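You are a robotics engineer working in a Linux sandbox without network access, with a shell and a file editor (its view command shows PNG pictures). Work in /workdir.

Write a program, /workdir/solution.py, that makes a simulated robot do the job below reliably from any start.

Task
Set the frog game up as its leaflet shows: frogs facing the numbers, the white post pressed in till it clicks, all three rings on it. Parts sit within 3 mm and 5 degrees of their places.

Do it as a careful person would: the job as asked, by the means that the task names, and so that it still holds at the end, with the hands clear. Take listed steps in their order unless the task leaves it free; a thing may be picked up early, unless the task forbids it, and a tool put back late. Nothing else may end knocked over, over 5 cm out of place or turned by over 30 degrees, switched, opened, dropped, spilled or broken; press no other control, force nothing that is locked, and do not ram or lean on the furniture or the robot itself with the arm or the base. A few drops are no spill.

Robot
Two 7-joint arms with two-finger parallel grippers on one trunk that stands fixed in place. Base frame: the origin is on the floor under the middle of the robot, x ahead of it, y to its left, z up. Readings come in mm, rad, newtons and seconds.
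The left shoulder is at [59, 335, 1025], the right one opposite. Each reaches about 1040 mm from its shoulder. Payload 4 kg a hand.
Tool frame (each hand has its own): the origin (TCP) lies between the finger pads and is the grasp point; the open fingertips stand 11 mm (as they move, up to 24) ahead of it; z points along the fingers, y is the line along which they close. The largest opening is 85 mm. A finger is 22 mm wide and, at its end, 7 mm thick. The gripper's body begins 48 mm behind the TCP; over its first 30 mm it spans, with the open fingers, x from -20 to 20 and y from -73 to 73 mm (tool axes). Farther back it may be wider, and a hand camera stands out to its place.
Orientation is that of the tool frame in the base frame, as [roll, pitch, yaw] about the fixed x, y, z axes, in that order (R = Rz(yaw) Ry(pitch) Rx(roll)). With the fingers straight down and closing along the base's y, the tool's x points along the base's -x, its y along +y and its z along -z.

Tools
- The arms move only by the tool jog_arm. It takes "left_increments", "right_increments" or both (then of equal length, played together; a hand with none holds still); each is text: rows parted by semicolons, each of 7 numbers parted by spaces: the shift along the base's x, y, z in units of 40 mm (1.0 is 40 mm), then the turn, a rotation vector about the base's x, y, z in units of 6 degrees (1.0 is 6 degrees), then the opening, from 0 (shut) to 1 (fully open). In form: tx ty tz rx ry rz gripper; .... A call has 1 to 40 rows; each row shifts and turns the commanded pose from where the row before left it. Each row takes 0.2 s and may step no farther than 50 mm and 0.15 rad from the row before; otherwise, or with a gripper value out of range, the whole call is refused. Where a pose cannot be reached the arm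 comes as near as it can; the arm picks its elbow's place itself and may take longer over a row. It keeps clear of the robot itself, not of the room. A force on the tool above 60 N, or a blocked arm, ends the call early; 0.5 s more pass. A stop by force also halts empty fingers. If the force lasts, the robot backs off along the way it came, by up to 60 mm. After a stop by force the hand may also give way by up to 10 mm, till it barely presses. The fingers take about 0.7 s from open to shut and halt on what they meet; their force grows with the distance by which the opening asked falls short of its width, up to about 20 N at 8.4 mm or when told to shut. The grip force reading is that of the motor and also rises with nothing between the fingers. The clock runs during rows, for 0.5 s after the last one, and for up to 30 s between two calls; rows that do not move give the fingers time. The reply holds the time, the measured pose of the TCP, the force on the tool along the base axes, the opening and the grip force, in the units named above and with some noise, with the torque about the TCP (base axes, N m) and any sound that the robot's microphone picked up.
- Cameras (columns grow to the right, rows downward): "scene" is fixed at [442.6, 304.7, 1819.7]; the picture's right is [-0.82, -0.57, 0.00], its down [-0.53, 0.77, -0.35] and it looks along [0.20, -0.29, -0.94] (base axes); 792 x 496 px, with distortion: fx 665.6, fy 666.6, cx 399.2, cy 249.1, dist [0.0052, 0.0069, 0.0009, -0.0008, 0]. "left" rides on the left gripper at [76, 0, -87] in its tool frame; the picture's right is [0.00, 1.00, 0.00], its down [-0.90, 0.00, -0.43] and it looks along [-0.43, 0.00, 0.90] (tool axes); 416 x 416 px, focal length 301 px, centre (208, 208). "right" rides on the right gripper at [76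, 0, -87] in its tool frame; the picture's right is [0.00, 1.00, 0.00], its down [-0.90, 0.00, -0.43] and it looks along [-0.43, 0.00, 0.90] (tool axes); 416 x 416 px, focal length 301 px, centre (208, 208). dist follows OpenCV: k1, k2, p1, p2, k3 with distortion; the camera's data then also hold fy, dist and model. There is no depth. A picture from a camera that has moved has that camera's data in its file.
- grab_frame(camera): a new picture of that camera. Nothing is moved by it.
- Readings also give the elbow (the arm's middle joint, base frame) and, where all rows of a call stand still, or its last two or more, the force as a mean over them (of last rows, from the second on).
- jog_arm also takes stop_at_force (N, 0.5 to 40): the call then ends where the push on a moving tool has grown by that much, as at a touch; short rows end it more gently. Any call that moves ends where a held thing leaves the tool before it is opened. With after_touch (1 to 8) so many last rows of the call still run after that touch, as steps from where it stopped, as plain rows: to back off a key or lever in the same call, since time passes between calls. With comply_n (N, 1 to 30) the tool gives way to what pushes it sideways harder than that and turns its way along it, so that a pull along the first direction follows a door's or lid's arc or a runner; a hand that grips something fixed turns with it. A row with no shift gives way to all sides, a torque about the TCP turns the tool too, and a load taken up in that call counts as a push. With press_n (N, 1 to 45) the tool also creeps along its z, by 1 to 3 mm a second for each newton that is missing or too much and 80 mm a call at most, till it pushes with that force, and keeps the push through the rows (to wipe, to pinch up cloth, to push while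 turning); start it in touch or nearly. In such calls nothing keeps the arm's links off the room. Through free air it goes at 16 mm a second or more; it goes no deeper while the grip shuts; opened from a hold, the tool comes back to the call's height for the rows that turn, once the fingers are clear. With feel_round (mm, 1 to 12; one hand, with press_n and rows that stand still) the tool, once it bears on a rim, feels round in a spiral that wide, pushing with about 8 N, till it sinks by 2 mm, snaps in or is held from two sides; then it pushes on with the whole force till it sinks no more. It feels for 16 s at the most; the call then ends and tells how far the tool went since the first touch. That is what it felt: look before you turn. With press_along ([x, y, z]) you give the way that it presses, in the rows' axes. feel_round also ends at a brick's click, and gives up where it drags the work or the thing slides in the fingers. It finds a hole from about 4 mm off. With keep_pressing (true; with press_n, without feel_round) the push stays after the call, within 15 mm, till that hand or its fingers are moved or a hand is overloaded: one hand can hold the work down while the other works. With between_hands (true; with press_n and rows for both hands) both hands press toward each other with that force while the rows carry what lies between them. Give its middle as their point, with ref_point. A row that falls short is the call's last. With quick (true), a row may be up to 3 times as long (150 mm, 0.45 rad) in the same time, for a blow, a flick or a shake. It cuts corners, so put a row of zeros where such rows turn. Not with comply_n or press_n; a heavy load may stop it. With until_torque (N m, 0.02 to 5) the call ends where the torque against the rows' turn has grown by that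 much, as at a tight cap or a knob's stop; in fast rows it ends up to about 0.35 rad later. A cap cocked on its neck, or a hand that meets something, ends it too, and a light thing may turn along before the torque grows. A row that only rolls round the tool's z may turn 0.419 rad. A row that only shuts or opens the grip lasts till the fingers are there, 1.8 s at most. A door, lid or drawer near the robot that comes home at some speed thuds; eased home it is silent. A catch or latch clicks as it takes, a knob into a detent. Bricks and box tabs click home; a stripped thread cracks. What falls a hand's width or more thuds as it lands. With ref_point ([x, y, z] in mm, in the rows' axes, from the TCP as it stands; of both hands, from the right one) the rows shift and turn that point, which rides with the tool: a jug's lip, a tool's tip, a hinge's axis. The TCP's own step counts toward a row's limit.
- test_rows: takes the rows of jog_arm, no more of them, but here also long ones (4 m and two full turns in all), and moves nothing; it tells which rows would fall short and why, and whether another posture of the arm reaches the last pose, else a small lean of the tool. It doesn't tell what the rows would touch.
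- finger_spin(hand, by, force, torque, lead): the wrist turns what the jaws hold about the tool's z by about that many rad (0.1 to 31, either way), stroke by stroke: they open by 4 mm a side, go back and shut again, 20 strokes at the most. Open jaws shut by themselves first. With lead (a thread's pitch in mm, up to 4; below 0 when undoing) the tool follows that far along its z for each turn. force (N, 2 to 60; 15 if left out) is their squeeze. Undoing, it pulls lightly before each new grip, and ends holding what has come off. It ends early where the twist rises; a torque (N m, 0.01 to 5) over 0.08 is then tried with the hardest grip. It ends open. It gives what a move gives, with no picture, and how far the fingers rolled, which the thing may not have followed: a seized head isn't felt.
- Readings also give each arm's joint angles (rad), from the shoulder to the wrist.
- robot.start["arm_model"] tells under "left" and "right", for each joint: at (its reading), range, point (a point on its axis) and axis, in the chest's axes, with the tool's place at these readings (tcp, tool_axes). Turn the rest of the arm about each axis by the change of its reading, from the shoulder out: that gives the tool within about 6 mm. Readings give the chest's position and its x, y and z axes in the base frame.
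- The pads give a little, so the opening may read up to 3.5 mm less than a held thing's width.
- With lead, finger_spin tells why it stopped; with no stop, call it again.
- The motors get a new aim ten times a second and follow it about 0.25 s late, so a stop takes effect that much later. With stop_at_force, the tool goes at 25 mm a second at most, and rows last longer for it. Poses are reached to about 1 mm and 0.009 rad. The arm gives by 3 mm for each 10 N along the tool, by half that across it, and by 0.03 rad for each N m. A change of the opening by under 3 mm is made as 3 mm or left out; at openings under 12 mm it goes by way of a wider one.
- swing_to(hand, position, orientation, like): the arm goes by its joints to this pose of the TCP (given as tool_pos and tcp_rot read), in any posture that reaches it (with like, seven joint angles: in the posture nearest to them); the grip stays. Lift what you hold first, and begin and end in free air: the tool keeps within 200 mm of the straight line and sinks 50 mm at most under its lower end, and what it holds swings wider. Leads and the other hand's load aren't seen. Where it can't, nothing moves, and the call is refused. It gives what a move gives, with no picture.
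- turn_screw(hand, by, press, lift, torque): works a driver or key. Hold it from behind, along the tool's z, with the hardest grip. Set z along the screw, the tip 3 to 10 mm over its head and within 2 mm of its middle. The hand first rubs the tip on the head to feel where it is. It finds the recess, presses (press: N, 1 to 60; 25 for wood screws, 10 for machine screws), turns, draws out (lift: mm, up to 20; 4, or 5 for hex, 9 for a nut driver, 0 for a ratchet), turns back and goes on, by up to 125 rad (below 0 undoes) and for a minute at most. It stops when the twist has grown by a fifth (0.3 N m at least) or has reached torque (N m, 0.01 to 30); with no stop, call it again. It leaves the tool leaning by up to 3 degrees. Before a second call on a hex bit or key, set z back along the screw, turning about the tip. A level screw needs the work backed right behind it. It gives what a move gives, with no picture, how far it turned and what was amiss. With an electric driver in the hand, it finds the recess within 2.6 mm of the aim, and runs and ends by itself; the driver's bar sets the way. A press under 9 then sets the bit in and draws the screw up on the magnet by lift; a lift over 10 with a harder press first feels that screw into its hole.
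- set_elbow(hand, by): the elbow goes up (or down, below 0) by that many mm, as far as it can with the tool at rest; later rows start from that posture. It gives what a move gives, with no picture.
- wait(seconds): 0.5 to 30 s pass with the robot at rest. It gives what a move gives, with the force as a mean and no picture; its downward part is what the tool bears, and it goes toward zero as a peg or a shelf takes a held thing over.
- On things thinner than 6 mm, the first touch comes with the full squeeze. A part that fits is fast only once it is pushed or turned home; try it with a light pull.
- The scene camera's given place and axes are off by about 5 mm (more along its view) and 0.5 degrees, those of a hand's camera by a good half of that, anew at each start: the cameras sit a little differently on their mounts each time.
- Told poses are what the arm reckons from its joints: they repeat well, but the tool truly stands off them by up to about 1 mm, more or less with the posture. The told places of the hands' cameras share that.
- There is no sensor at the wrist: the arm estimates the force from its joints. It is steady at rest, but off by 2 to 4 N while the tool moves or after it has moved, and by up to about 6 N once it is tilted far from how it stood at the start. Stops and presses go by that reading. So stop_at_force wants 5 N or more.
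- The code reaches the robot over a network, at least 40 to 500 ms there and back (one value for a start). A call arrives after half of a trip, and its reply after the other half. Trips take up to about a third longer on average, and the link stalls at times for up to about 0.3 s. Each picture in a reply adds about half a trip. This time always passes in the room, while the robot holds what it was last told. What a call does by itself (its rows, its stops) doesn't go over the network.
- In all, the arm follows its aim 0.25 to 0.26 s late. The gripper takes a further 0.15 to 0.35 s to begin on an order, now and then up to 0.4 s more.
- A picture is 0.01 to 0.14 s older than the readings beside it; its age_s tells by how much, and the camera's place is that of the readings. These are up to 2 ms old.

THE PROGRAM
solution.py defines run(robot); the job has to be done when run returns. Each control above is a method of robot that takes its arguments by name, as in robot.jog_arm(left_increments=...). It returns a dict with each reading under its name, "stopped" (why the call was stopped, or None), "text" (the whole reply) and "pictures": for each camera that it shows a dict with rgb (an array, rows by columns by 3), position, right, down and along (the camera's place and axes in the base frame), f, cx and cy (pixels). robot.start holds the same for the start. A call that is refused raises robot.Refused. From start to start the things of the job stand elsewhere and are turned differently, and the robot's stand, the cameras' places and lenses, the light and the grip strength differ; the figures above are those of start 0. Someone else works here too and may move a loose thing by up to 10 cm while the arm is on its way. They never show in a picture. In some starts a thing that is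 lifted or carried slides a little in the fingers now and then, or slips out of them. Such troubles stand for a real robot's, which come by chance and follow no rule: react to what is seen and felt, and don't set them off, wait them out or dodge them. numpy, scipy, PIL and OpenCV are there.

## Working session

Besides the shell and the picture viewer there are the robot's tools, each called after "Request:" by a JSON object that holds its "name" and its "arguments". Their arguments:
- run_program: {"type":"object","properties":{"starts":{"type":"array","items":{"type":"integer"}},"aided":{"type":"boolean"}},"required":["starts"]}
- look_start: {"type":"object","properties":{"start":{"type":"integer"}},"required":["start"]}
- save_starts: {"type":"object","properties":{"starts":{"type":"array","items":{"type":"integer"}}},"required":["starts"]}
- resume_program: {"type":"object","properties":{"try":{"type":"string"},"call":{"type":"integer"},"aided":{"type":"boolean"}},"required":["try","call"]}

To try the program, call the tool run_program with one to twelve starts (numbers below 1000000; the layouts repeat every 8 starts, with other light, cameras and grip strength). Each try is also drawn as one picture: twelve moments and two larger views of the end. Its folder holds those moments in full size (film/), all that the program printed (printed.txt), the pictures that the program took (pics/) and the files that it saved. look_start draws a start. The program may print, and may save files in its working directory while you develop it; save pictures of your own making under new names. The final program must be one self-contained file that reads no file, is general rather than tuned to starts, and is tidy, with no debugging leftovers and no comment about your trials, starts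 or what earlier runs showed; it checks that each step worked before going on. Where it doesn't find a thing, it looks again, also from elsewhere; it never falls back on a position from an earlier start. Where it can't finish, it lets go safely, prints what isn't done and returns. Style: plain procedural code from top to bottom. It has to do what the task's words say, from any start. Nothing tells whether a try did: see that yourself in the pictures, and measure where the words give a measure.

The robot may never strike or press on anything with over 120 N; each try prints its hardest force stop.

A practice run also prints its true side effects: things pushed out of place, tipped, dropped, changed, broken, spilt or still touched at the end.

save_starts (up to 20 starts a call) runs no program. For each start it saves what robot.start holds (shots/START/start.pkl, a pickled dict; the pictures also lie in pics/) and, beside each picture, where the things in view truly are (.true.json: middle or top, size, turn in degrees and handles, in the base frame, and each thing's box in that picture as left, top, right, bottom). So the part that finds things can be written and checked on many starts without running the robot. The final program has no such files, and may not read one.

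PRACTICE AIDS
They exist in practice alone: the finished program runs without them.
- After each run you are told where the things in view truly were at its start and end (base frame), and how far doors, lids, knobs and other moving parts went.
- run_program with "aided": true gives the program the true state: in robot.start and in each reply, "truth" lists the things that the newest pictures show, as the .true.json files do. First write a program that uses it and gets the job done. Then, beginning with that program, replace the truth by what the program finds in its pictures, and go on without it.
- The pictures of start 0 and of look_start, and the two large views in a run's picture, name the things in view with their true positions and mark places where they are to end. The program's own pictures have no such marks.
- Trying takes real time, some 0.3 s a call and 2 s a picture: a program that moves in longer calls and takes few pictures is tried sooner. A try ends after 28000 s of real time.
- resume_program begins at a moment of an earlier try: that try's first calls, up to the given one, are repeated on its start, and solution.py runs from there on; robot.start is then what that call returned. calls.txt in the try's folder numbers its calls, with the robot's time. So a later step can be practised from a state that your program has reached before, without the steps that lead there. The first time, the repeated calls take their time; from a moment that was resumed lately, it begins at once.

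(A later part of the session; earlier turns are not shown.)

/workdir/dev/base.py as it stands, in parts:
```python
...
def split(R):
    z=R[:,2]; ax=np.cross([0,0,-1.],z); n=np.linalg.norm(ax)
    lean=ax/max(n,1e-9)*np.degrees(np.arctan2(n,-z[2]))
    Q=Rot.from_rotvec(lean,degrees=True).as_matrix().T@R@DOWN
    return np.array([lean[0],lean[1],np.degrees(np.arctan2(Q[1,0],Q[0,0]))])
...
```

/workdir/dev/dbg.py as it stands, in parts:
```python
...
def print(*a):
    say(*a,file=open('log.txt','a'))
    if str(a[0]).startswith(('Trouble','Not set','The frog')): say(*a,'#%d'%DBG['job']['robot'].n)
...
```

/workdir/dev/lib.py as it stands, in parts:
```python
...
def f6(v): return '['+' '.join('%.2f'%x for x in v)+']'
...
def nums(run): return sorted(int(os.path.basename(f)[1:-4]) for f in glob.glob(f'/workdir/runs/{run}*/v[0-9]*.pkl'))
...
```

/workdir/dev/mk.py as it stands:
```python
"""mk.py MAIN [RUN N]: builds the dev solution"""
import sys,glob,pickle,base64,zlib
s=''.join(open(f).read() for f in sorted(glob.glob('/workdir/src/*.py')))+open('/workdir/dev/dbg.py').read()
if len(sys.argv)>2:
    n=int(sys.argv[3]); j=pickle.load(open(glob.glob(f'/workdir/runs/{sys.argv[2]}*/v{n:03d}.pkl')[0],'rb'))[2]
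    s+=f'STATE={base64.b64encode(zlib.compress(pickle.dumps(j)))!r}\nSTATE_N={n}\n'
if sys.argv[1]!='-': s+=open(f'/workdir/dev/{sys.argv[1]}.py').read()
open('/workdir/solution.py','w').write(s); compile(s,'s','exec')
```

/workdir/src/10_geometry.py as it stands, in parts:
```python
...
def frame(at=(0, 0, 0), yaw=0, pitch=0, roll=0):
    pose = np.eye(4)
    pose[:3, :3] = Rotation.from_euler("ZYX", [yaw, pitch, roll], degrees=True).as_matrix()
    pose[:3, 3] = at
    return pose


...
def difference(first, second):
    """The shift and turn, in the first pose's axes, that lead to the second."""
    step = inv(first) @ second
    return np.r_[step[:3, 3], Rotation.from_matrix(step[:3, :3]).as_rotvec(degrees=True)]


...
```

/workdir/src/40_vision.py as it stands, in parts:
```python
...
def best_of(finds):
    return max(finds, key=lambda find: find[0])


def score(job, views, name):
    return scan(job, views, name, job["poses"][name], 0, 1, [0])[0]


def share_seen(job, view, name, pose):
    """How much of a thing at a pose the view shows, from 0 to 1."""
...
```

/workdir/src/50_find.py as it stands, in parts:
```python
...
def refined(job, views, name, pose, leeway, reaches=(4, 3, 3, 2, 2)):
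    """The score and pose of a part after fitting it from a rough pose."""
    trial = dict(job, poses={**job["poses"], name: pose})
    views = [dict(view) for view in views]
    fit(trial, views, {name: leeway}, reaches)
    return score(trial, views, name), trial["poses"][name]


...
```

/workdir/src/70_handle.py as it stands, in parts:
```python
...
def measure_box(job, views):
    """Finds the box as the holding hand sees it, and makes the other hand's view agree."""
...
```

```bash
cd /workdir; cat > dev/home.py <<'E'
def begin(robot,f=begin):
    job=f(robot); job['first seen']['box']=frame((738,-9,804),1); return job
E
python dev/mk.py home 028_start60 57
```

```text
(no output)
```

Request:
{"name": "resume_program", "arguments": {"try": "028_start60", "call": 57}}

```text
start 60: the program ran to its end; ended at 1369 s after 392 calls; force stops 0; side effects: none; picture: runs/034_start60/film.png
truly, at the start (base frame, mm): frog game box middle [737.0, -10.0, 786.0], turned -89.0 degrees; red back board middle [746.0, -278.0, 804.0], turned -105.0 degrees; blue side board middle [702.0, -245.0, 791.0], turned -105.0 degrees; brass bridge middle [559.0, -220.0, 761.0], turned -71.0 degrees; blue side board middle [651.0, -231.0, 791.0], turned -105.0 degrees; brass bridge middle [537.0, -330.0, 761.0], turned -111.0 degrees; big brass frog middle [720.0, 247.0, 772.0], turned -103.0 degrees; small brass frog middle [777.0, 374.0, 763.0], turned -102.0 degrees; small brass frog middle [710.0, 172.0, 763.0], turned -94.0 degrees; paddle spinner middle [602.0, 208.0, 755.0], turned -82.0 degrees; throwing ring middle [621.0, 345.0, 744.0], turned -107.0 degrees; throwing ring middle [617.0, 271.0, 744.0], turned -103.0 degrees; throwing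 ring middle [525.0, 80.0, 744.0], turned -96.0 degrees; white ring post middle [636.0, -330.0, 775.0], turned -105.0 degrees; board holder middle [696.0, -264.0, 750.0], turned -105.0 degrees
truly, at the end (base frame, mm): frog game box middle [705.0, -25.0, 786.0], turned -104.0 degrees; red back board middle [793.0, -48.0, 852.0], turned -104.0 degrees; blue side board middle [696.0, -126.0, 839.0], turned -14.0 degrees; brass bridge middle [670.0, -79.0, 816.0], turned -105.0 degrees; blue side board middle [745.0, 68.0, 839.0], turned -14.0 degrees; brass bridge middle [700.0, 39.0, 816.0], turned -104.0 degrees; big brass frog middle [749.0, -36.0, 836.0], turned -105.0 degrees; small brass frog middle [739.0, -94.0, 827.0], turned -104.0 degrees; small brass frog middle [768.0, 18.0, 827.0], turned -104.0 degrees; paddle spinner middle [685.0, -19.0, 824.0], turned -105.0 degrees; throwing ring middle [607.0, -96.0, 808.0], turned -108.0 degrees; throwing ring middle [608.0, -96.0, 817.0], turned -98.0 degrees; throwing ring middle [608.0, -96.0, 826.0], turned -110.0 degrees; white ring post middle [607.0, -95.0, 822.0], turned -113.0 degrees; brass roof knob middle [640.0, -540.0, 752.0], turned -90.0 degrees; board holder middle [700.0, -308.0, 750.0], turned -96.0 degrees
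The frog game is set up. #449
```

```bash
cd /workdir; cut -c1-250 runs/034_start60/log.txt | grep -v "held\|off seat\|fit \|press" | head -50; python dev/mk.py -
```

```text
  #64 forget box (695.5 -22.3 804.2 | -13.8 0.0 0.0)
  #64 forget post (636.7 -329.5 747.2 | -5.9 0.0 0.0)
  #69 odd posture right [-75.  76. -82.  81.  19.  49.  46.] [555.  70.  38.] 278
  #70 identify red board [ 770. -316.  804.] -> (752.1 -311.6 745.1 | -6.4 -0.0 0.0) tilt 0 score 0.59 
    #72 swing [('hand', 'right')] [1.8, -1.7, -0.7] 85.1 
  #77 odd posture right [-73.  71. -84.  96.  38.  40.  24.] [488.  55.  41.] 306
  #78 identify blue board 1 [ 710. -299.  791.] -> (702.4 -286.1 745.1 | -6.5 -0.0 0.0) tilt 0 score 0.64 
    #80 swing [('hand', 'right')] [-0.5, 1.8, 0.7] 85.1 
  #86 identify blue board 2 [ 653. -292.  791.] -> (651.2 -281.6 745.1 | -6.7 -0.0 0.0) tilt 0 score 0.66 
    #88 swing [('hand', 'right')] [0.6, -1.3, -0.1] 85.1 
  #93 odd posture right [-72.  78. -56.  87.  -8.  44. 101.] [530.  68.  74.] 221
  #94 identify post [ 652. -381.  775.] -> (652.4 -382.3 747.4 | -157.0 -0.0 0.0) tilt 0 score 0.46 
survey #94 spinner 602 208 755 9; ring 1 525 81 740 -0; ring 2 617 272 740 -1; ring 3 621 346 740 0; big frog 721 248 740 -13; bridge 1 560 -219 741 19; small frog 1 711 172 740 -3; bridge 2 537 -329 740 159; small frog 2 519 400 983 -0; box 728 -98 
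  #110 odd posture right [-57.  77. -54.  84. -36.  51.  98.] [544.  82.  42.] 204
== small frog 1 left cost 0.1 w30 lean 20>20  t 558.4 call 127
== big frog left cost 3.1 w46 lean 30>30  t 623.2 call 155
== spinner left cost 2.0 w56 lean 15>15  t 681.2 call 181
== bridge 2 right cost 0.5 w16 lean 20>20  t 737.1 call 207
    #235 swing [('hand', 'left')] [-0.6, -1.3, 0.4] 85.1 
== bridge 1 right cost 0.8 w16 lean 25>25  t 811.2 call 235
== red board right cost 1.5 w8 lean 45>45  t 872.9 call 261
== blue board 2 right cost 1.2 w8 lean 35>35  t 933.4 call 287
== blue board 1 right cost 1.1 w8 lean 25>25  t 1003.6 call 314
== post right cost 0.1 w10 lean 20>20  t 1066.7 call 340
== ring 3 left cost 0.1 w28 lean 25>25  t 1139.4 call 369
== ring 2 left cost 0.1 w28 lean 20>20  t 1209.6 call 394
  #403 odd posture right [-57.  67. -58. 102. -25.  38. 159.] [464.  70. 123.] 225
== ring 1 left cost 0.3 w28 lean 15>15  t 1276.4 call 418
    #446 swing [('hand', 'left')] [-0.4, 0.2, 0.1] 85.1 
The frog game is set up.
```

View /workdir/runs/034_start60/film.png

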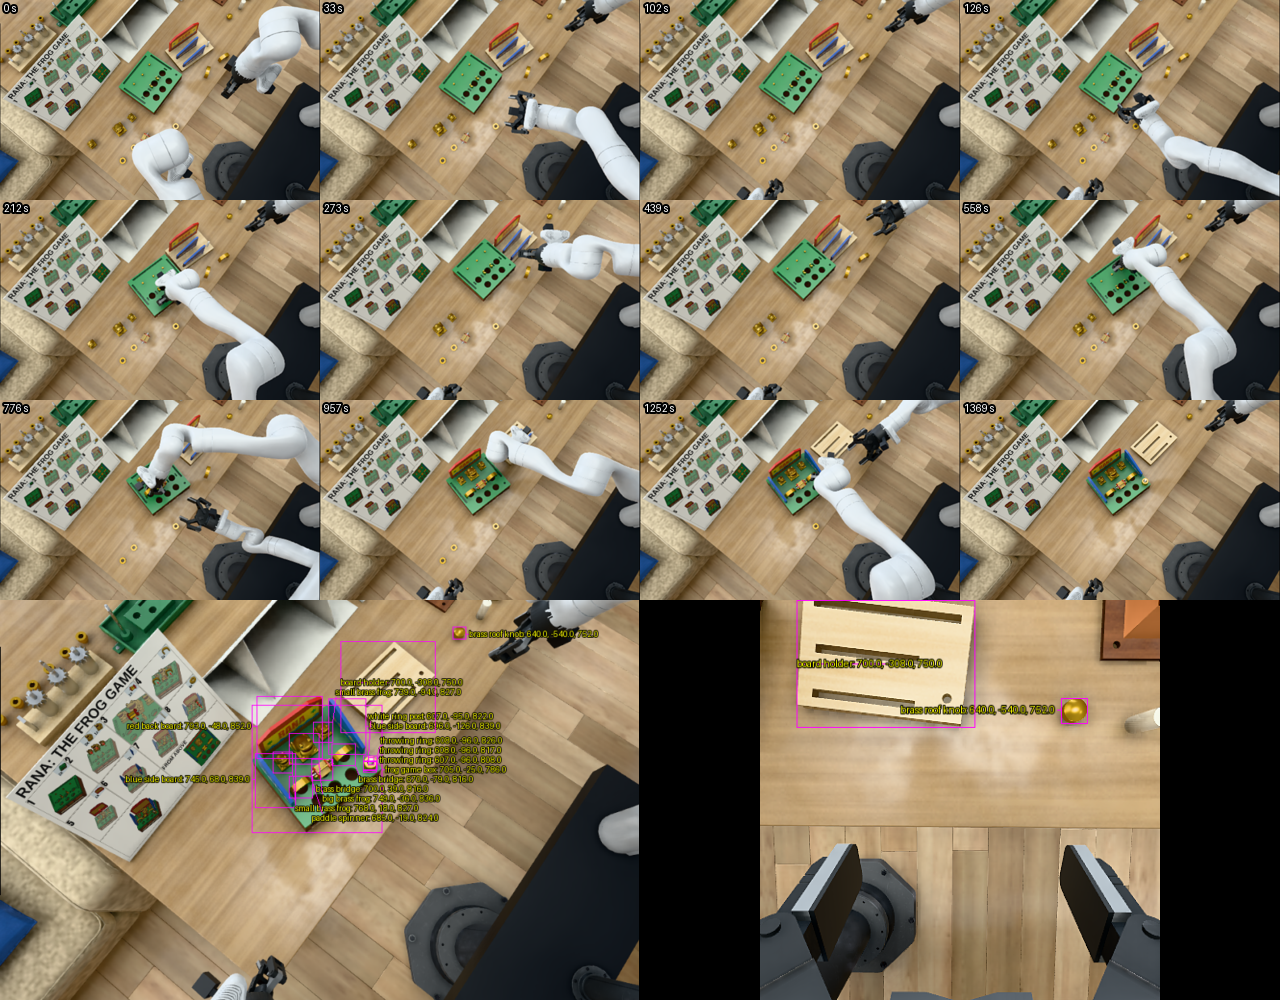

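```bash
cd /workdir; cp -r src bak/src_035; cat src/*.py > /tmp/all.py; python - <<'E'
import ast,re
s=open('/tmp/all.py').read(); t=ast.parse(s)
top=[]
for n in t.body:
    if isinstance(n,ast.FunctionDef): top.append(n.name)
    elif isinstance(n,ast.Assign):
        top+=[x.id for tg in n.targets for x in ast.walk(tg) if isinstance(x,ast.Name)]
    elif isinstance(n,(ast.Import,ast.ImportFrom)): top+=[a.asname or a.name for a in n.names]
loads={x.id for x in ast.walk(t) if isinstance(x,ast.Name) and isinstance(x.ctx,ast.Load)}
print('unused top',[n for n in top if n not in loads]); print('dups',{n for n in top if top.count(n)>1})
import builtins
for f in t.body:
    if isinstance(f,ast.FunctionDef):
        st={x.id for x in ast.walk(f) if isinstance(x,ast.Name) and isinstance(x.ctx,ast.Store)}|{a.arg for x in ast.walk(f) if isinstance(x,ast.arguments) for a in x.args+[y for y in (x.vararg,x.kwarg) if y]}|{x.name for x in ast.walk(f) if isinstance(x,(ast.FunctionDef,ast.ExceptHandler)) and x is not f and x.name}
        ld={x.id for x in ast.walk(f) if isinstance(x,ast.Name) and isinstance(x.ctx,ast.Load)}
        if st-ld-{'_'}: print(f.name,'unused',st-ld-{'_'})
        und=ld-st-set(top)-set(dir(builtins))
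        if und: print(f.name,'UNDEFINED',und)
        sh=(st&set(top))
        if sh: print(f.name,'shadows',sh)
print([i for i,l in enumerate(s.split('\n')) if len(l)>100])
print(re.findall(r'(?i).*\b(?:trial|start \d|run \d|debug|truth|earlier)\b.*',s))
E
python dev/mk.py -
```

```text
unused top ['run']
dups set()
[]
['    trial = dict(job, poses={**job["poses"], name: pose})', '    fit(trial, views, {name: leeway}, reaches)', '    return score(trial, views, name), trial["poses"][name]']
```

Request:
{"name": "run_program", "arguments": {"starts": [56,64,65,66,67,68,69,70,71,72,73,74]}}

```text
start 56: the program ran to its end; ended at 938 s after 395 calls; force stops 0; side effects: none; picture: runs/035_start56/film.png
truly, at the start (base frame, mm): frog game box middle [739.0, -10.0, 786.0], turned -85.0 degrees; red back board middle [719.0, -281.0, 804.0], turned -86.0 degrees; blue side board middle [666.0, -265.0, 791.0], turned -86.0 degrees; brass bridge middle [539.0, -161.0, 761.0], turned -116.0 degrees; blue side board middle [614.0, -269.0, 791.0], turned -86.0 degrees; brass bridge middle [673.0, -435.0, 761.0], turned -55.0 degrees; big brass frog middle [755.0, 268.0, 772.0], turned -59.0 degrees; small brass frog middle [746.0, 349.0, 763.0], turned -65.0 degrees; small brass frog middle [744.0, 158.0, 763.0], turned -100.0 degrees; paddle spinner middle [553.0, 141.0, 755.0], turned -110.0 degrees; throwing ring middle [686.0, 356.0, 744.0], turned -78.0 degrees; throwing ring middle [659.0, 258.0, 744.0], turned -94.0 degrees; throwing ring middle [589.0, 54.0, 744.0], turned -71.0 degrees; white ring post middle [633.0, -367.0, 775.0], turned -86.0 degrees; board holder middle [667.0, -285.0, 750.0], turned -86.0 degrees
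truly, at the end (base frame, mm): frog game box middle [697.0, -22.0, 786.0], turned -110.0 degrees; red back board middle [786.0, -53.0, 852.0], turned -110.0 degrees; blue side board middle [746.0, 67.0, 839.0], turned -20.0 degrees; brass bridge middle [698.0, 43.0, 816.0], turned -110.0 degrees; blue side board middle [679.0, -121.0, 839.0], turned -20.0 degrees; brass bridge middle [657.0, -72.0, 816.0], turned 70.0 degrees; big brass frog middle [740.0, -38.0, 836.0], turned -110.0 degrees; small brass frog middle [764.0, 16.0, 827.0], turned -110.0 degrees; small brass frog middle [725.0, -93.0, 827.0], turned -109.0 degrees; paddle spinner middle [678.0, -15.0, 824.0], turned -110.0 degrees; throwing ring middle [595.0, -84.0, 817.0], turned -86.0 degrees; throwing ring middle [595.0, -84.0, 808.0], turned -101.0 degrees; throwing ring middle [595.0, -83.0, 826.0], turned -71.0 degrees; white ring post middle [594.0, -83.0, 822.0], turned -78.0 degrees; brass roof knob middle [640.0, -540.0, 752.0], turned -90.0 degrees; board holder middle [667.0, -284.0, 750.0], turned -86.0 degrees
The frog game is set up. #395

start 64: the program ran to its end; ended at 1641 s after 577 calls; force stops 0; side effects: none; picture: runs/035_start64/film.png
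truly, at the start (base frame, mm): frog game box middle [739.0, -10.0, 786.0], turned -85.0 degrees; red back board middle [719.0, -281.0, 804.0], turned -86.0 degrees; blue side board middle [666.0, -265.0, 791.0], turned -86.0 degrees; brass bridge middle [539.0, -161.0, 761.0], turned -116.0 degrees; blue side board middle [614.0, -269.0, 791.0], turned -86.0 degrees; brass bridge middle [673.0, -435.0, 761.0], turned -55.0 degrees; big brass frog middle [755.0, 268.0, 772.0], turned -59.0 degrees; small brass frog middle [746.0, 349.0, 763.0], turned -65.0 degrees; small brass frog middle [744.0, 158.0, 763.0], turned -100.0 degrees; paddle spinner middle [553.0, 141.0, 755.0], turned -110.0 degrees; throwing ring middle [686.0, 356.0, 744.0], turned -78.0 degrees; throwing ring middle [659.0, 258.0, 744.0], turned -94.0 degrees; throwing ring middle [589.0, 54.0, 744.0], turned -71.0 degrees; white ring post middle [633.0, -367.0, 775.0], turned -86.0 degrees; board holder middle [667.0, -285.0, 750.0], turned -86.0 degrees
truly, at the end (base frame, mm): frog game box middle [696.0, -24.0, 786.0], turned -110.0 degrees; red back board middle [782.0, -54.0, 852.0], turned -110.0 degrees; blue side board middle [746.0, 65.0, 839.0], turned -20.0 degrees; brass bridge middle [698.0, 41.0, 816.0], turned -110.0 degrees; blue side board middle [677.0, -123.0, 839.0], turned -20.0 degrees; brass bridge middle [655.0, -73.0, 816.0], turned 70.0 degrees; big brass frog middle [739.0, -39.0, 836.0], turned -110.0 degrees; small brass frog middle [724.0, -95.0, 827.0], turned -110.0 degrees; small brass frog middle [763.0, 14.0, 827.0], turned -110.0 degrees; paddle spinner middle [676.0, -17.0, 824.0], turned -110.0 degrees; throwing ring middle [593.0, -84.0, 808.0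], turned -84.0 degrees; throwing ring middle [593.0, -85.0, 817.0], turned -90.0 degrees; throwing ring middle [594.0, -85.0, 826.0], turned -65.0 degrees; white ring post middle [592.0, -84.0, 822.0], turned -90.0 degrees; brass roof knob middle [640.0, -540.0, 752.0], turned -90.0 degrees; board holder middle [667.0, -285.0, 750.0], turned -86.0 degrees
Trouble: the small frog 1 slipped out of the fingers. #55
Trouble: the left hand did not come over the place. #93
Trouble: the ring 2 slipped out of the fingers. #458
Trouble: the ring 1 slipped out of the fingers. #521
The frog game is set up. #577

start 65: the program ran to its end; ended at 1286 s after 434 calls; force stops 0; side effects: none; picture: runs/035_start65/film.png
truly, at the start (base frame, mm): frog game box middle [719.0, -15.0, 786.0], turned -69.0 degrees; red back board middle [745.0, -269.0, 804.0], turned -69.0 degrees; blue side board middle [690.0, -269.0, 791.0], turned -69.0 degrees; brass bridge middle [547.0, -154.0, 761.0], turned -99.0 degrees; blue side board middle [641.0, -288.0, 791.0], turned -69.0 degrees; brass bridge middle [545.0, -353.0, 761.0], turned -74.0 degrees; big brass frog middle [782.0, 205.0, 772.0], turned -90.0 degrees; small brass frog middle [764.0, 274.0, 763.0], turned -80.0 degrees; small brass frog middle [711.0, 158.0, 763.0], turned -99.0 degrees; paddle spinner middle [632.0, 358.0, 755.0], turned -100.0 degrees; throwing ring middle [710.0, 297.0, 744.0], turned -72.0 degrees; throwing ring middle [638.0, 274.0, 744.0], turned -128.0 degrees; throwing ring middle [563.0, 193.0, 744.0], turned -76.0 degrees; white ring post middle [688.0, -377.0, 775.0], turned -69.0 degrees; board holder middle [697.0, -288.0, 750.0], turned -69.0 degrees
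truly, at the end (base frame, mm): frog game box middle [678.0, -31.0, 786.0], turned -69.0 degrees; red back board middle [763.0, 2.0, 852.0], turned -69.0 degrees; blue side board middle [657.0, 68.0, 839.0], turned 21.0 degrees; brass bridge middle [636.0, 18.0, 816.0], turned -69.0 degrees; blue side board middle [729.0, -118.0, 839.0], turned 21.0 degrees; brass bridge middle [680.0, -95.0, 816.0], turned -69.0 degrees; big brass frog middle [721.0, -14.0, 836.0], turned -68.0 degrees; small brass frog middle [745.0, -67.0, 827.0], turned -69.0 degrees; small brass frog middle [703.0, 41.0, 827.0], turned -69.0 degrees; paddle spinner middle [659.0, -39.0, 824.0], turned -69.0 degrees; throwing ring middle [640.0, -146.0, 808.0], turned -68.0 degrees; throwing ring middle [640.0, -146.0, 817.0], turned -163.0 degrees; throwing ring middle [640.0, -145.0, 826.0], turned -116.0 degrees; white ring post middle [639.0, -144.0, 822.0], turned -68.0 degrees; brass roof knob middle [640.0, -540.0, 752.0], turned -90.0 degrees; board holder middle [697.0, -288.0, 750.0], turned -69.0 degrees
Trouble: the big frog is not where it was. #100
The frog game is set up. #434

start 66: the program ran to its end; ended at 1167 s after 399 calls; force stops 0; side effects: none; picture: runs/035_start66/film.png
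truly, at the start (base frame, mm): frog game box middle [739.0, -3.0, 786.0], turned -83.0 degrees; red back board middle [763.0, -293.0, 804.0], turned -90.0 degrees; blue side board middle [711.0, -273.0, 791.0], turned -90.0 degrees; brass bridge middle [537.0, -134.0, 761.0], turned -73.0 degrees; blue side board middle [659.0, -274.0, 791.0], turned -90.0 degrees; brass bridge middle [584.0, -386.0, 761.0], turned -75.0 degrees; big brass frog middle [726.0, 239.0, 772.0], turned -91.0 degrees; small brass frog middle [766.0, 323.0, 763.0], turned -95.0 degrees; small brass frog middle [830.0, 187.0, 763.0], turned -65.0 degrees; paddle spinner middle [528.0, 221.0, 755.0], turned -91.0 degrees; throwing ring middle [592.0, 315.0, 744.0], turned -88.0 degrees; throwing ring middle [635.0, 267.0, 744.0], turned -82.0 degrees; throwing ring middle [603.0, 175.0, 744.0], turned -62.0 degrees; white ring post middle [671.0, -373.0, 775.0], turned -90.0 degrees
truly, at the end (base frame, mm): frog game box middle [696.0, 1.0, 786.0], turned -107.0 degrees; red back board middle [783.0, -26.0, 852.0], turned -107.0 degrees; blue side board middle [681.0, -100.0, 839.0], turned -17.0 degrees; brass bridge middle [694.0, 65.0, 816.0], turned -107.0 degrees; blue side board middle [741.0, 92.0, 839.0], turned -17.0 degrees; brass bridge middle [658.0, -51.0, 816.0], turned -107.0 degrees; big brass frog middle [739.0, -13.0, 836.0], turned -107.0 degrees; small brass frog middle [726.0, -70.0, 827.0], turned -107.0 degrees; small brass frog middle [761.0, 41.0, 827.0], turned -107.0 degrees; paddle spinner middle [676.0, 7.0, 824.0], turned -107.0 degrees; throwing ring middle [595.0, -65.0, 826.0], turned -98.0 degrees; throwing ring middle [596.0, -65.0, 808.0], turned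 -86.0 degrees; throwing ring middle [596.0, -65.0, 817.0], turned -64.0 degrees; white ring post middle [595.0, -64.0, 822.0], turned -83.0 degrees; brass roof knob middle [640.0, -540.0, 752.0], turned -90.0 degrees; board holder middle [710.0, -293.0, 750.0], turned -90.0 degrees
The frog game is set up. #399

start 67: the program ran to its end; ended at 1123 s after 430 calls; force stops 0; side effects: none; picture: runs/035_start67/film.png
truly, at the start (base frame, mm): frog game box middle [740.0, -11.0, 786.0], turned -95.0 degrees; red back board middle [722.0, -279.0, 804.0], turned -80.0 degrees; blue side board middle [667.0, -268.0, 791.0], turned -80.0 degrees; brass bridge middle [539.0, -203.0, 761.0], turned -115.0 degrees; blue side board middle [616.0, -277.0, 791.0], turned -80.0 degrees; brass bridge middle [542.0, -357.0, 761.0], turned -96.0 degrees; big brass frog middle [720.0, 248.0, 772.0], turned -52.0 degrees; small brass frog middle [783.0, 371.0, 763.0], turned -76.0 degrees; small brass frog middle [703.0, 155.0, 763.0], turned -112.0 degrees; paddle spinner middle [550.0, 237.0, 755.0], turned -79.0 degrees; throwing ring middle [678.0, 358.0, 744.0], turned -97.0 degrees; throwing ring middle [547.0, 172.0, 744.0], turned -84.0 degrees; throwing ring middle [581.0, 88.0, 744.0], turned -52.0 degrees; white ring post middle [645.0, -374.0, 775.0], turned -80.0 degrees; board holder middle [671.0, -288.0, 750.0], turned -80.0 degrees
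truly, at the end (base frame, mm): frog game box middle [697.0, -26.0, 786.0], turned -105.0 degrees; red back board middle [785.0, -50.0, 852.0], turned -105.0 degrees; blue side board middle [739.0, 67.0, 839.0], turned -15.0 degrees; brass bridge middle [661.0, -80.0, 816.0], turned -105.0 degrees; blue side board middle [686.0, -126.0, 839.0], turned -15.0 degrees; brass bridge middle [692.0, 39.0, 816.0], turned -105.0 degrees; big brass frog middle [741.0, -38.0, 836.0], turned -105.0 degrees; small brass frog middle [730.0, -95.0, 827.0], turned -105.0 degrees; small brass frog middle [761.0, 17.0, 827.0], turned -105.0 degrees; paddle spinner middle [676.0, -20.0, 824.0], turned -105.0 degrees; throwing ring middle [599.0, -95.0, 808.0], turned -94.0 degrees; throwing ring middle [599.0, -95.0, 826.0], turned -72.0 degrees; throwing ring middle [600.0, -95.0, 817.0], turned -36.0 degrees; white ring post middle [598.0, -94.0, 822.0], turned -77.0 degrees; brass roof knob middle [640.0, -540.0, 752.0], turned -90.0 degrees; board holder middle [671.0, -289.0, 750.0], turned -79.0 degrees
Trouble: the ring 2 slipped out of the fingers. #352
The frog game is set up. #430

start 68: the program ran to its end; ended at 1074 s after 397 calls; force stops 0; side effects: none; picture: runs/035_start68/film.png
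truly, at the start (base frame, mm): frog game box middle [737.0, -10.0, 786.0], turned -89.0 degrees; red back board middle [746.0, -278.0, 804.0], turned -105.0 degrees; blue side board middle [702.0, -245.0, 791.0], turned -105.0 degrees; brass bridge middle [559.0, -220.0, 761.0], turned -71.0 degrees; blue side board middle [651.0, -231.0, 791.0], turned -105.0 degrees; brass bridge middle [537.0, -330.0, 761.0], turned -111.0 degrees; big brass frog middle [720.0, 247.0, 772.0], turned -103.0 degrees; small brass frog middle [777.0, 374.0, 763.0], turned -102.0 degrees; small brass frog middle [710.0, 172.0, 763.0], turned -94.0 degrees; paddle spinner middle [602.0, 208.0, 755.0], turned -82.0 degrees; throwing ring middle [621.0, 345.0, 744.0], turned -107.0 degrees; throwing ring middle [617.0, 271.0, 744.0], turned -103.0 degrees; throwing ring middle [525.0, 80.0, 744.0], turned -96.0 degrees; white ring post middle [636.0, -330.0, 775.0], turned -105.0 degrees; board holder middle [696.0, -264.0, 750.0], turned -105.0 degrees
truly, at the end (base frame, mm): frog game box middle [695.0, -23.0, 786.0], turned -104.0 degrees; red back board middle [783.0, -45.0, 852.0], turned -104.0 degrees; blue side board middle [687.0, -124.0, 839.0], turned -14.0 degrees; brass bridge middle [660.0, -77.0, 816.0], turned -104.0 degrees; blue side board middle [735.0, 70.0, 839.0], turned -14.0 degrees; brass bridge middle [690.0, 42.0, 816.0], turned -104.0 degrees; big brass frog middle [739.0, -34.0, 836.0], turned -104.0 degrees; small brass frog middle [730.0, -92.0, 827.0], turned -104.0 degrees; small brass frog middle [757.0, 21.0, 827.0], turned -104.0 degrees; paddle spinner middle [674.0, -19.0, 824.0], turned -104.0 degrees; throwing ring middle [599.0, -94.0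, 808.0], turned -107.0 degrees; throwing ring middle [598.0, -94.0, 817.0], turned -104.0 degrees; throwing ring middle [598.0, -95.0, 826.0], turned -92.0 degrees; white ring post middle [598.0, -94.0, 822.0], turned -104.0 degrees; brass roof knob middle [640.0, -540.0, 752.0], turned -90.0 degrees; short lantern candle middle [625.0, -620.0, 771.0], turned -90.0 degrees
The frog game is set up. #397

start 69: the program ran to its end; ended at 960 s after 393 calls; force stops 0; side effects: none; picture: runs/035_start69/film.png
truly, at the start (base frame, mm): frog game box middle [745.0, -21.0, 786.0], turned -73.0 degrees; red back board middle [764.0, -278.0, 804.0], turned -67.0 degrees; blue side board middle [708.0, -280.0, 791.0], turned -67.0 degrees; brass bridge middle [569.0, -227.0, 761.0], turned -93.0 degrees; blue side board middle [660.0, -300.0, 791.0], turned -67.0 degrees; brass bridge middle [526.0, -309.0, 761.0], turned -103.0 degrees; big brass frog middle [747.0, 260.0, 772.0], turned -70.0 degrees; small brass frog middle [727.0, 367.0, 763.0], turned -78.0 degrees; small brass frog middle [738.0, 163.0, 763.0], turned -61.0 degrees; paddle spinner middle [662.0, 223.0, 755.0], turned -80.0 degrees; throwing ring middle [671.0, 386.0, 744.0], turned -74.0 degrees; throwing ring middle [646.0, 292.0, 744.0], turned -109.0 degrees; throwing ring middle [549.0, 170.0, 744.0], turned -69.0 degrees; white ring post middle [710.0, -388.0, 775.0], turned -67.0 degrees; board holder middle [716.0, -298.0, 750.0], turned -67.0 degrees
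truly, at the end (base frame, mm): frog game box middle [702.0, -37.0, 786.0], turned -79.0 degrees; red back board middle [792.0, -20.0, 852.0], turned -79.0 degrees; blue side board middle [699.0, 65.0, 839.0], turned 11.0 degrees; brass bridge middle [670.0, 19.0, 816.0], turned -79.0 degrees; blue side board middle [738.0, -131.0, 839.0], turned 11.0 degrees; brass bridge middle [694.0, -101.0, 816.0], turned -79.0 degrees; big brass frog middle [748.0, -28.0, 836.0], turned -79.0 degrees; small brass frog middle [763.0, -84.0, 827.0], turned -79.0 degrees; small brass frog middle [741.0, 30.0, 827.0], turned -78.0 degrees; paddle spinner middle [682.0, -42.0, 824.0], turned -79.0 degrees; throwing ring middle [646.0, -143.0, 808.0], turned -73.0 degrees; throwing ring middle [646.0, -143.0, 817.0], turned -99.0 degrees; throwing ring middle [646.0, -142.0, 826.0], turned -101.0 degrees; white ring post middle [645.0, -142.0, 822.0], turned -71.0 degrees; brass roof knob middle [640.0, -540.0, 752.0], turned -90.0 degrees; board holder middle [716.0, -298.0, 750.0], turned -67.0 degrees
The frog game is set up. #393

start 70: the program ran to its end; ended at 1366 s after 495 calls; force stops 0; side effects: none; picture: runs/035_start70/film.png
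truly, at the start (base frame, mm): frog game box middle [739.0, -33.0, 786.0], turned -70.0 degrees; red back board middle [791.0, -358.0, 804.0], turned -123.0 degrees; blue side board middle [758.0, -314.0, 791.0], turned -123.0 degrees; brass bridge middle [551.0, -183.0, 761.0], turned -114.0 degrees; blue side board middle [714.0, -286.0, 791.0], turned -123.0 degrees; brass bridge middle [600.0, -260.0, 761.0], turned -123.0 degrees; big brass frog middle [741.0, 253.0, 772.0], turned -104.0 degrees; small brass frog middle [696.0, 344.0, 763.0], turned -72.0 degrees; small brass frog middle [758.0, 148.0, 763.0], turned -87.0 degrees; paddle spinner middle [615.0, 208.0, 755.0], turned -98.0 degrees; throwing ring middle [608.0, 309.0, 744.0], turned -69.0 degrees; throwing ring middle [707.0, 157.0, 744.0], turned -77.0 degrees; throwing ring middle [565.0, 91.0, 744.0], turned -114.0 degrees; white ring post middle [670.0, -376.0, 775.0], turned -123.0 degrees
truly, at the end (base frame, mm): frog game box middle [695.0, -30.0, 786.0], turned -95.0 degrees; red back board middle [786.0, -38.0, 852.0], turned -95.0 degrees; blue side board middle [703.0, -131.0, 839.0], turned -5.0 degrees; brass bridge middle [669.0, -89.0, 816.0], turned -95.0 degrees; blue side board middle [720.0, 69.0, 839.0], turned -5.0 degrees; brass bridge middle [680.0, 33.0, 816.0], turned -95.0 degrees; big brass frog middle [740.0, -34.0, 836.0], turned -95.0 degrees; small brass frog middle [750.0, 23.0, 827.0], turned -95.0 degrees; small brass frog middle [740.0, -92.0, 827.0], turned -95.0 degrees; paddle spinner middle [674.0, -28.0, 824.0], turned -95.0 degrees; throwing ring middle [611.0, -116.0, 817.0], turned -62.0 degrees; throwing ring middle [611.0, -115.0, 808.0],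 turned -81.0 degrees; throwing ring middle [610.0, -115.0, 826.0], turned -115.0 degrees; white ring post middle [610.0, -115.0, 822.0], turned -118.0 degrees; brass roof knob middle [640.0, -540.0, 752.0], turned -90.0 degrees; short lantern candle middle [625.0, -620.0, 771.0], turned -90.0 degrees
Trouble: the bridge 2 slipped out of the fingers. #189
The frog game is set up. #495

start 71: the program ran to its end; ended at 1065 s after 417 calls; force stops 0; side effects: none; picture: runs/035_start71/film.png
truly, at the start (base frame, mm): frog game box middle [768.0, -8.0, 786.0], turned -91.0 degrees; red back board middle [768.0, -321.0, 804.0], turned -80.0 degrees; blue side board middle [713.0, -310.0, 791.0], turned -80.0 degrees; brass bridge middle [573.0, -211.0, 761.0], turned -121.0 degrees; blue side board middle [662.0, -319.0, 791.0], turned -80.0 degrees; brass bridge middle [547.0, -382.0, 761.0], turned -67.0 degrees; big brass frog middle [779.0, 273.0, 772.0], turned -78.0 degrees; small brass frog middle [716.0, 391.0, 763.0], turned -85.0 degrees; small brass frog middle [613.0, 47.0, 763.0], turned -62.0 degrees; paddle spinner middle [636.0, 202.0, 755.0], turned -70.0 degrees; throwing ring middle [652.0, 382.0, 744.0], turned -76.0 degrees; throwing ring middle [697.0, 245.0, 744.0], turned -55.0 degrees; throwing ring middle [555.0, 191.0, 744.0], turned -66.0 degrees; white ring post middle [691.0, -416.0, 775.0], turned -80.0 degrees
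truly, at the end (base frame, mm): frog game box middle [735.0, -38.0, 786.0], turned -106.0 degrees; red back board middle [823.0, -63.0, 852.0], turned -106.0 degrees; blue side board middle [779.0, 54.0, 839.0], turned -16.0 degrees; brass bridge middle [733.0, 27.0, 816.0], turned -106.0 degrees; blue side board middle [723.0, -138.0, 839.0], turned -16.0 degrees; brass bridge middle [699.0, -90.0, 816.0], turned 74.0 degrees; big brass frog middle [780.0, -50.0, 836.0], turned -106.0 degrees; small brass frog middle [800.0, 4.0, 827.0], turned -106.0 degrees; small brass frog middle [768.0, -108.0, 827.0], turned -106.0 degrees; paddle spinner middle [715.0, -33.0, 824.0], turned -106.0 degrees; throwing ring middle [636.0, -106.0, 817.0], turned -81.0 degrees; throwing ring middle [638.0, -106.0, 808.0], turned -58.0 degrees; throwing ring middle [637.0, -107.0, 826.0], turned -58.0 degrees; white ring post middle [636.0, -105.0, 822.0], turned -75.0 degrees; brass roof knob middle [640.0, -540.0, 752.0], turned -90.0 degrees; board holder middle [717.0, -330.0, 750.0], turned -80.0 degrees
The frog game is set up. #417

start 72: the program ran to its end; ended at 1364 s after 455 calls; force stops 0; side effects: none; picture: runs/035_start72/film.png
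truly, at the start (base frame, mm): frog game box middle [739.0, -10.0, 786.0], turned -85.0 degrees; red back board middle [719.0, -281.0, 804.0], turned -86.0 degrees; blue side board middle [666.0, -265.0, 791.0], turned -86.0 degrees; brass bridge middle [539.0, -161.0, 761.0], turned -116.0 degrees; blue side board middle [614.0, -269.0, 791.0], turned -86.0 degrees; brass bridge middle [673.0, -435.0, 761.0], turned -55.0 degrees; big brass frog middle [755.0, 268.0, 772.0], turned -59.0 degrees; small brass frog middle [746.0, 349.0, 763.0], turned -65.0 degrees; small brass frog middle [744.0, 158.0, 763.0], turned -100.0 degrees; paddle spinner middle [553.0, 141.0, 755.0], turned -110.0 degrees; throwing ring middle [686.0, 356.0, 744.0], turned -78.0 degrees; throwing ring middle [659.0, 258.0, 744.0], turned -94.0 degrees; throwing ring middle [589.0, 54.0, 744.0], turned -71.0 degrees; white ring post middle [633.0, -367.0, 775.0], turned -86.0 degrees; board holder middle [667.0, -285.0, 750.0], turned -86.0 degrees
truly, at the end (base frame, mm): frog game box middle [697.0, -24.0, 786.0], turned -110.0 degrees; red back board middle [782.0, -54.0, 852.0], turned -110.0 degrees; blue side board middle [745.0, 65.0, 839.0], turned -20.0 degrees; brass bridge middle [697.0, 41.0, 816.0], turned -110.0 degrees; blue side board middle [679.0, -123.0, 839.0], turned -20.0 degrees; brass bridge middle [657.0, -74.0, 816.0], turned 70.0 degrees; big brass frog middle [740.0, -39.0, 836.0], turned -110.0 degrees; small brass frog middle [763.0, 14.0, 827.0], turned -109.0 degrees; small brass frog middle [724.0, -95.0, 827.0], turned -109.0 degrees; paddle spinner middle [676.0, -18.0, 824.0], turned -110.0 degrees; throwing ring middle [593.0, -84.0, 817.0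], turned -72.0 degrees; throwing ring middle [594.0, -86.0, 808.0], turned -101.0 degrees; throwing ring middle [594.0, -85.0, 826.0], turned -72.0 degrees; white ring post middle [593.0, -84.0, 822.0], turned -88.0 degrees; brass roof knob middle [640.0, -540.0, 752.0], turned -90.0 degrees; board holder middle [666.0, -285.0, 750.0], turned -85.0 degrees
Trouble: the big frog is not where it was. #103
Trouble: the ring 2 slipped out of the fingers. #351
The frog game is set up. #455

start 73: the program ran to its end; ended at 1020 s after 398 calls; force stops 0; side effects: none; picture: runs/035_start73/film.png
truly, at the start (base frame, mm): frog game box middle [719.0, -15.0, 786.0], turned -69.0 degrees; red back board middle [745.0, -269.0, 804.0], turned -69.0 degrees; blue side board middle [690.0, -269.0, 791.0], turned -69.0 degrees; brass bridge middle [547.0, -154.0, 761.0], turned -99.0 degrees; blue side board middle [641.0, -288.0, 791.0], turned -69.0 degrees; brass bridge middle [545.0, -353.0, 761.0], turned -74.0 degrees; big brass frog middle [782.0, 205.0, 772.0], turned -90.0 degrees; small brass frog middle [764.0, 274.0, 763.0], turned -80.0 degrees; small brass frog middle [711.0, 158.0, 763.0], turned -99.0 degrees; paddle spinner middle [632.0, 358.0, 755.0], turned -100.0 degrees; throwing ring middle [710.0, 297.0, 744.0], turned -72.0 degrees; throwing ring middle [638.0, 274.0, 744.0], turned -128.0 degrees; throwing ring middle [563.0, 193.0, 744.0], turned -76.0 degrees; white ring post middle [688.0, -377.0, 775.0], turned -69.0 degrees; board holder middle [697.0, -288.0, 750.0], turned -69.0 degrees
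truly, at the end (base frame, mm): frog game box middle [675.0, -30.0, 786.0], turned -79.0 degrees; red back board middle [765.0, -13.0, 852.0], turned -79.0 degrees; blue side board middle [672.0, 72.0, 839.0], turned 11.0 degrees; brass bridge middle [643.0, 26.0, 816.0], turned -79.0 degrees; blue side board middle [711.0, -125.0, 839.0], turned 11.0 degrees; brass bridge middle [667.0, -94.0, 816.0], turned -79.0 degrees; big brass frog middle [720.0, -21.0, 836.0], turned -79.0 degrees; small brass frog middle [736.0, -77.0, 827.0], turned -79.0 degrees; small brass frog middle [714.0, 37.0, 827.0], turned -80.0 degrees; paddle spinner middle [655.0, -35.0, 824.0], turned -79.0 degrees; throwing ring middle [619.0, -136.0, 808.0], turned -84.0 degrees; throwing ring middle [618.0, -136.0, 817.0], turned -132.0 degrees; throwing ring middle [618.0, -136.0, 826.0], turned -117.0 degrees; white ring post middle [618.0, -135.0, 822.0], turned -67.0 degrees; brass roof knob middle [640.0, -540.0, 752.0], turned -90.0 degrees; board holder middle [697.0, -288.0, 750.0], turned -69.0 degrees
The frog game is set up. #398

start 74: the program ran to its end; ended at 1248 s after 433 calls; force stops 0; side effects: none; picture: runs/035_start74/film.png
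truly, at the start (base frame, mm): frog game box middle [739.0, -4.0, 786.0], turned -83.0 degrees; red back board middle [763.0, -293.0, 804.0], turned -90.0 degrees; blue side board middle [711.0, -274.0, 791.0], turned -90.0 degrees; brass bridge middle [537.0, -134.0, 761.0], turned -73.0 degrees; blue side board middle [659.0, -274.0, 791.0], turned -90.0 degrees; brass bridge middle [584.0, -387.0, 761.0], turned -75.0 degrees; big brass frog middle [727.0, 239.0, 772.0], turned -91.0 degrees; small brass frog middle [766.0, 322.0, 763.0], turned -95.0 degrees; small brass frog middle [830.0, 187.0, 763.0], turned -65.0 degrees; paddle spinner middle [528.0, 221.0, 755.0], turned -91.0 degrees; throwing ring middle [592.0, 315.0, 744.0], turned -88.0 degrees; throwing ring middle [636.0, 267.0, 744.0], turned -82.0 degrees; throwing ring middle [603.0, 175.0, 744.0], turned -62.0 degrees; white ring post middle [671.0, -374.0, 775.0], turned -90.0 degrees
truly, at the end (base frame, mm): frog game box middle [696.0, -4.0, 786.0], turned -109.0 degrees; red back board middle [782.0, -33.0, 852.0], turned -109.0 degrees; blue side board middle [679.0, -104.0, 839.0], turned -19.0 degrees; brass bridge middle [695.0, 61.0, 816.0], turned -109.0 degrees; blue side board middle [743.0, 86.0, 839.0], turned -19.0 degrees; brass bridge middle [657.0, -55.0, 816.0], turned -109.0 degrees; big brass frog middle [739.0, -19.0, 836.0], turned -109.0 degrees; small brass frog middle [725.0, -75.0, 827.0], turned -108.0 degrees; small brass frog middle [762.0, 35.0, 827.0], turned -109.0 degrees; paddle spinner middle [675.0, 1.0, 824.0], turned -108.0 degrees; throwing ring middle [594.0, -66.0, 826.0], turned -91.0 degrees; throwing ring middle [594.0, -67.0, 808.0], turned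 -83.0 degrees; throwing ring middle [594.0, -68.0, 817.0], turned -48.0 degrees; white ring post middle [593.0, -67.0, 822.0], turned -82.0 degrees; brass roof knob middle [640.0, -540.0, 752.0], turned -90.0 degrees; board holder middle [711.0, -294.0, 750.0], turned -90.0 degrees
Trouble: the fingers missed the ring 3. #328
The frog game is set up. #433
```

```bash
cd /workdir; grep -A26 "== red board" runs/035_start56/log.txt | cut -c1-200; cat > dev/l1.py <<'E'
exec(open('/workdir/dev/lib.py').read())
run=sys.argv[1]; name=sys.argv[2]
for n in nums(run):
    j,v=ld(run,n)
    if name in j['seated'] and share_seen(j,v,name,j['poses'][name])>.5 and 'box' in j['poses']:
        try: measure_box(j,[v])
        except RuntimeError: continue
        seat=j['poses'][name]
        best=best_of(refined(j,[v],name,seat@frame((0,0,6),pitch=p)@frame((0,0,-6)),(.3,.3,.3,.3,4,.3)) for p in (-3,0,3))
        print(n,v['hand'],'%.2f -> %.2f'%(score(j,[v],name),best[0]),f6(difference(seat,best[1])))
E
python dev/l1.py 035_start56 "red board"
```

```text
== red board right cost 0.8 w8 lean 35>35  t 510.8 call 205
  #207 fit red board 0.85 [0.03 0.27 0.03 0.00 0.00 0.06]
  #216 fit box 0.85 [-0.29 0.50 -0.03 0.02 -0.00 0.00]
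  #216 held red board 0.85 [0.04 -0.54 0.32 0.04 -0.62 0.18]
  #216 held red board 0.85 [0.04 -0.54 0.32 0.04 -0.62 0.18]
  #216 fit red board 0.84 [-0.14 0.31 -0.36 0.06 0.07 -0.01]; box 0.86 [0.01 -0.01 -0.01 0.03 0.02 0.01]
  #220 fit box 0.84 [-0.25 -0.03 0.18 0.02 -0.01 0.03]
  #220 held red board 0.82 [-0.73 -0.45 0.53 -0.03 0.00 0.12]
  #220 held red board 0.82 [-0.73 -0.45 0.53 -0.03 0.00 0.12]
  #220 fit red board 0.83 [-0.19 0.26 -0.29 0.05 0.09 -0.00]; box 0.84 [0.03 -0.05 0.08 0.02 -0.02 0.00]
    #223 off seat [-0.18 0.40 3.86 0.01 -0.14 0.17] [0.9, -2.7, -2.0]
    #224 jog_a [('press', 12)] [-2.6, -4.3, 10.2] 8.0 
    #224 off seat [0.02 0.59 -0.02 0.24 -0.10 0.20] [-2.6, -4.3, 10.2]
  #226 fit box 0.83 [-0.91 0.66 0.00 -0.01 0.00 -0.04]
  #226 held red board 0.83 [0.35 -0.37 0.56 -0.35 0.20 -0.17]
  #226 held red board 0.83 [0.35 -0.41 0.60 -0.36 0.20 -0.17]
  #226 fit red board 0.83 [0.02 0.04 -0.13 -0.01 -0.00 0.01]; box 0.83 [0.06 -0.03 0.16 -0.05 0.01 0.00]
  #230 fit box 0.84 [0.12 -0.03 -0.13 0.01 -0.01 -0.01]
== blue board 1 right cost 1.1 w8 lean 40>40  t 561.5 call 231
  #234 fit blue board 1 0.89 [-0.13 -0.41 0.00 -0.00 0.00 -0.09]
  #243 fit box 0.59 [-0.06 0.04 -0.18 -0.02 -0.00 0.06]
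  #243 held blue board 1 0.75 [-0.16 1.64 0.09 0.52 0.08 0.21]
  #243 held blue board 1 0.75 [-0.16 1.64 0.10 0.51 0.08 0.21]
  #243 fit blue board 1 0.74 [-0.00 0.04 0.04 0.00 0.00 0.01]; box 0.59 [-0.46 0.02 -0.32 -0.00 -0.00 -0.02]
  #247 fit box 0.60 [0.45 0.05 -0.02 -0.01 0.00 0.03]
  #247 held blue board 1 0.75 [-0.15 -0.53 -0.22 -0.10 0.18 -0.16]
  #247 held blue board 1 0.76 [-0.16 -0.55 -0.25 -0.10 0.19 -0.17]
229 right 0.81 -> 0.88 [-0.04 0.07 0.11 -0.04 -0.22 0.00]
230 left 0.79 -> 0.79 [-0.03 0.08 -0.04 -0.02 -0.06 -0.00]
253 left 0.41 -> 0.65 [-0.28 0.01 0.04 -0.07 3.30 0.09]
256 right 0.29 -> 0.77 [-0.26 0.03 0.12 0.01 3.16 0.05]
257 left 0.45 -> 0.64 [-0.30 0.01 0.06 -0.05 3.24 0.03]
269 left 0.22 -> 0.75 [-0.30 0.03 0.02 -0.03 3.24 0.00]
273 left 0.22 -> 0.75 [-0.29 0.05 0.04 -0.00 3.19 0.00]
281 left 0.24 -> 0.76 [-0.31 0.03 -0.01 -0.05 3.27 0.03]
285 left 0.23 -> 0.76 [-0.28 0.06 0.05 -0.03 3.12 0.03]
352 right 0.54 -> 0.82 [-0.32 0.02 0.02 -0.02 3.06 -0.11]
356 right 0.55 -> 0.82 [-0.01 0.03 0.10 -0.97 3.15 -0.05]
364 right 0.57 -> 0.82 [-0.02 0.04 0.11 -0.97 3.13 -0.02]
391 left 0.44 -> 0.80 [-0.25 0.10 -0.00 0.06 3.18 -0.01]
394 right 0.40 -> 0.79 [-0.27 0.08 -0.05 -0.09 3.30 -0.12]
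```

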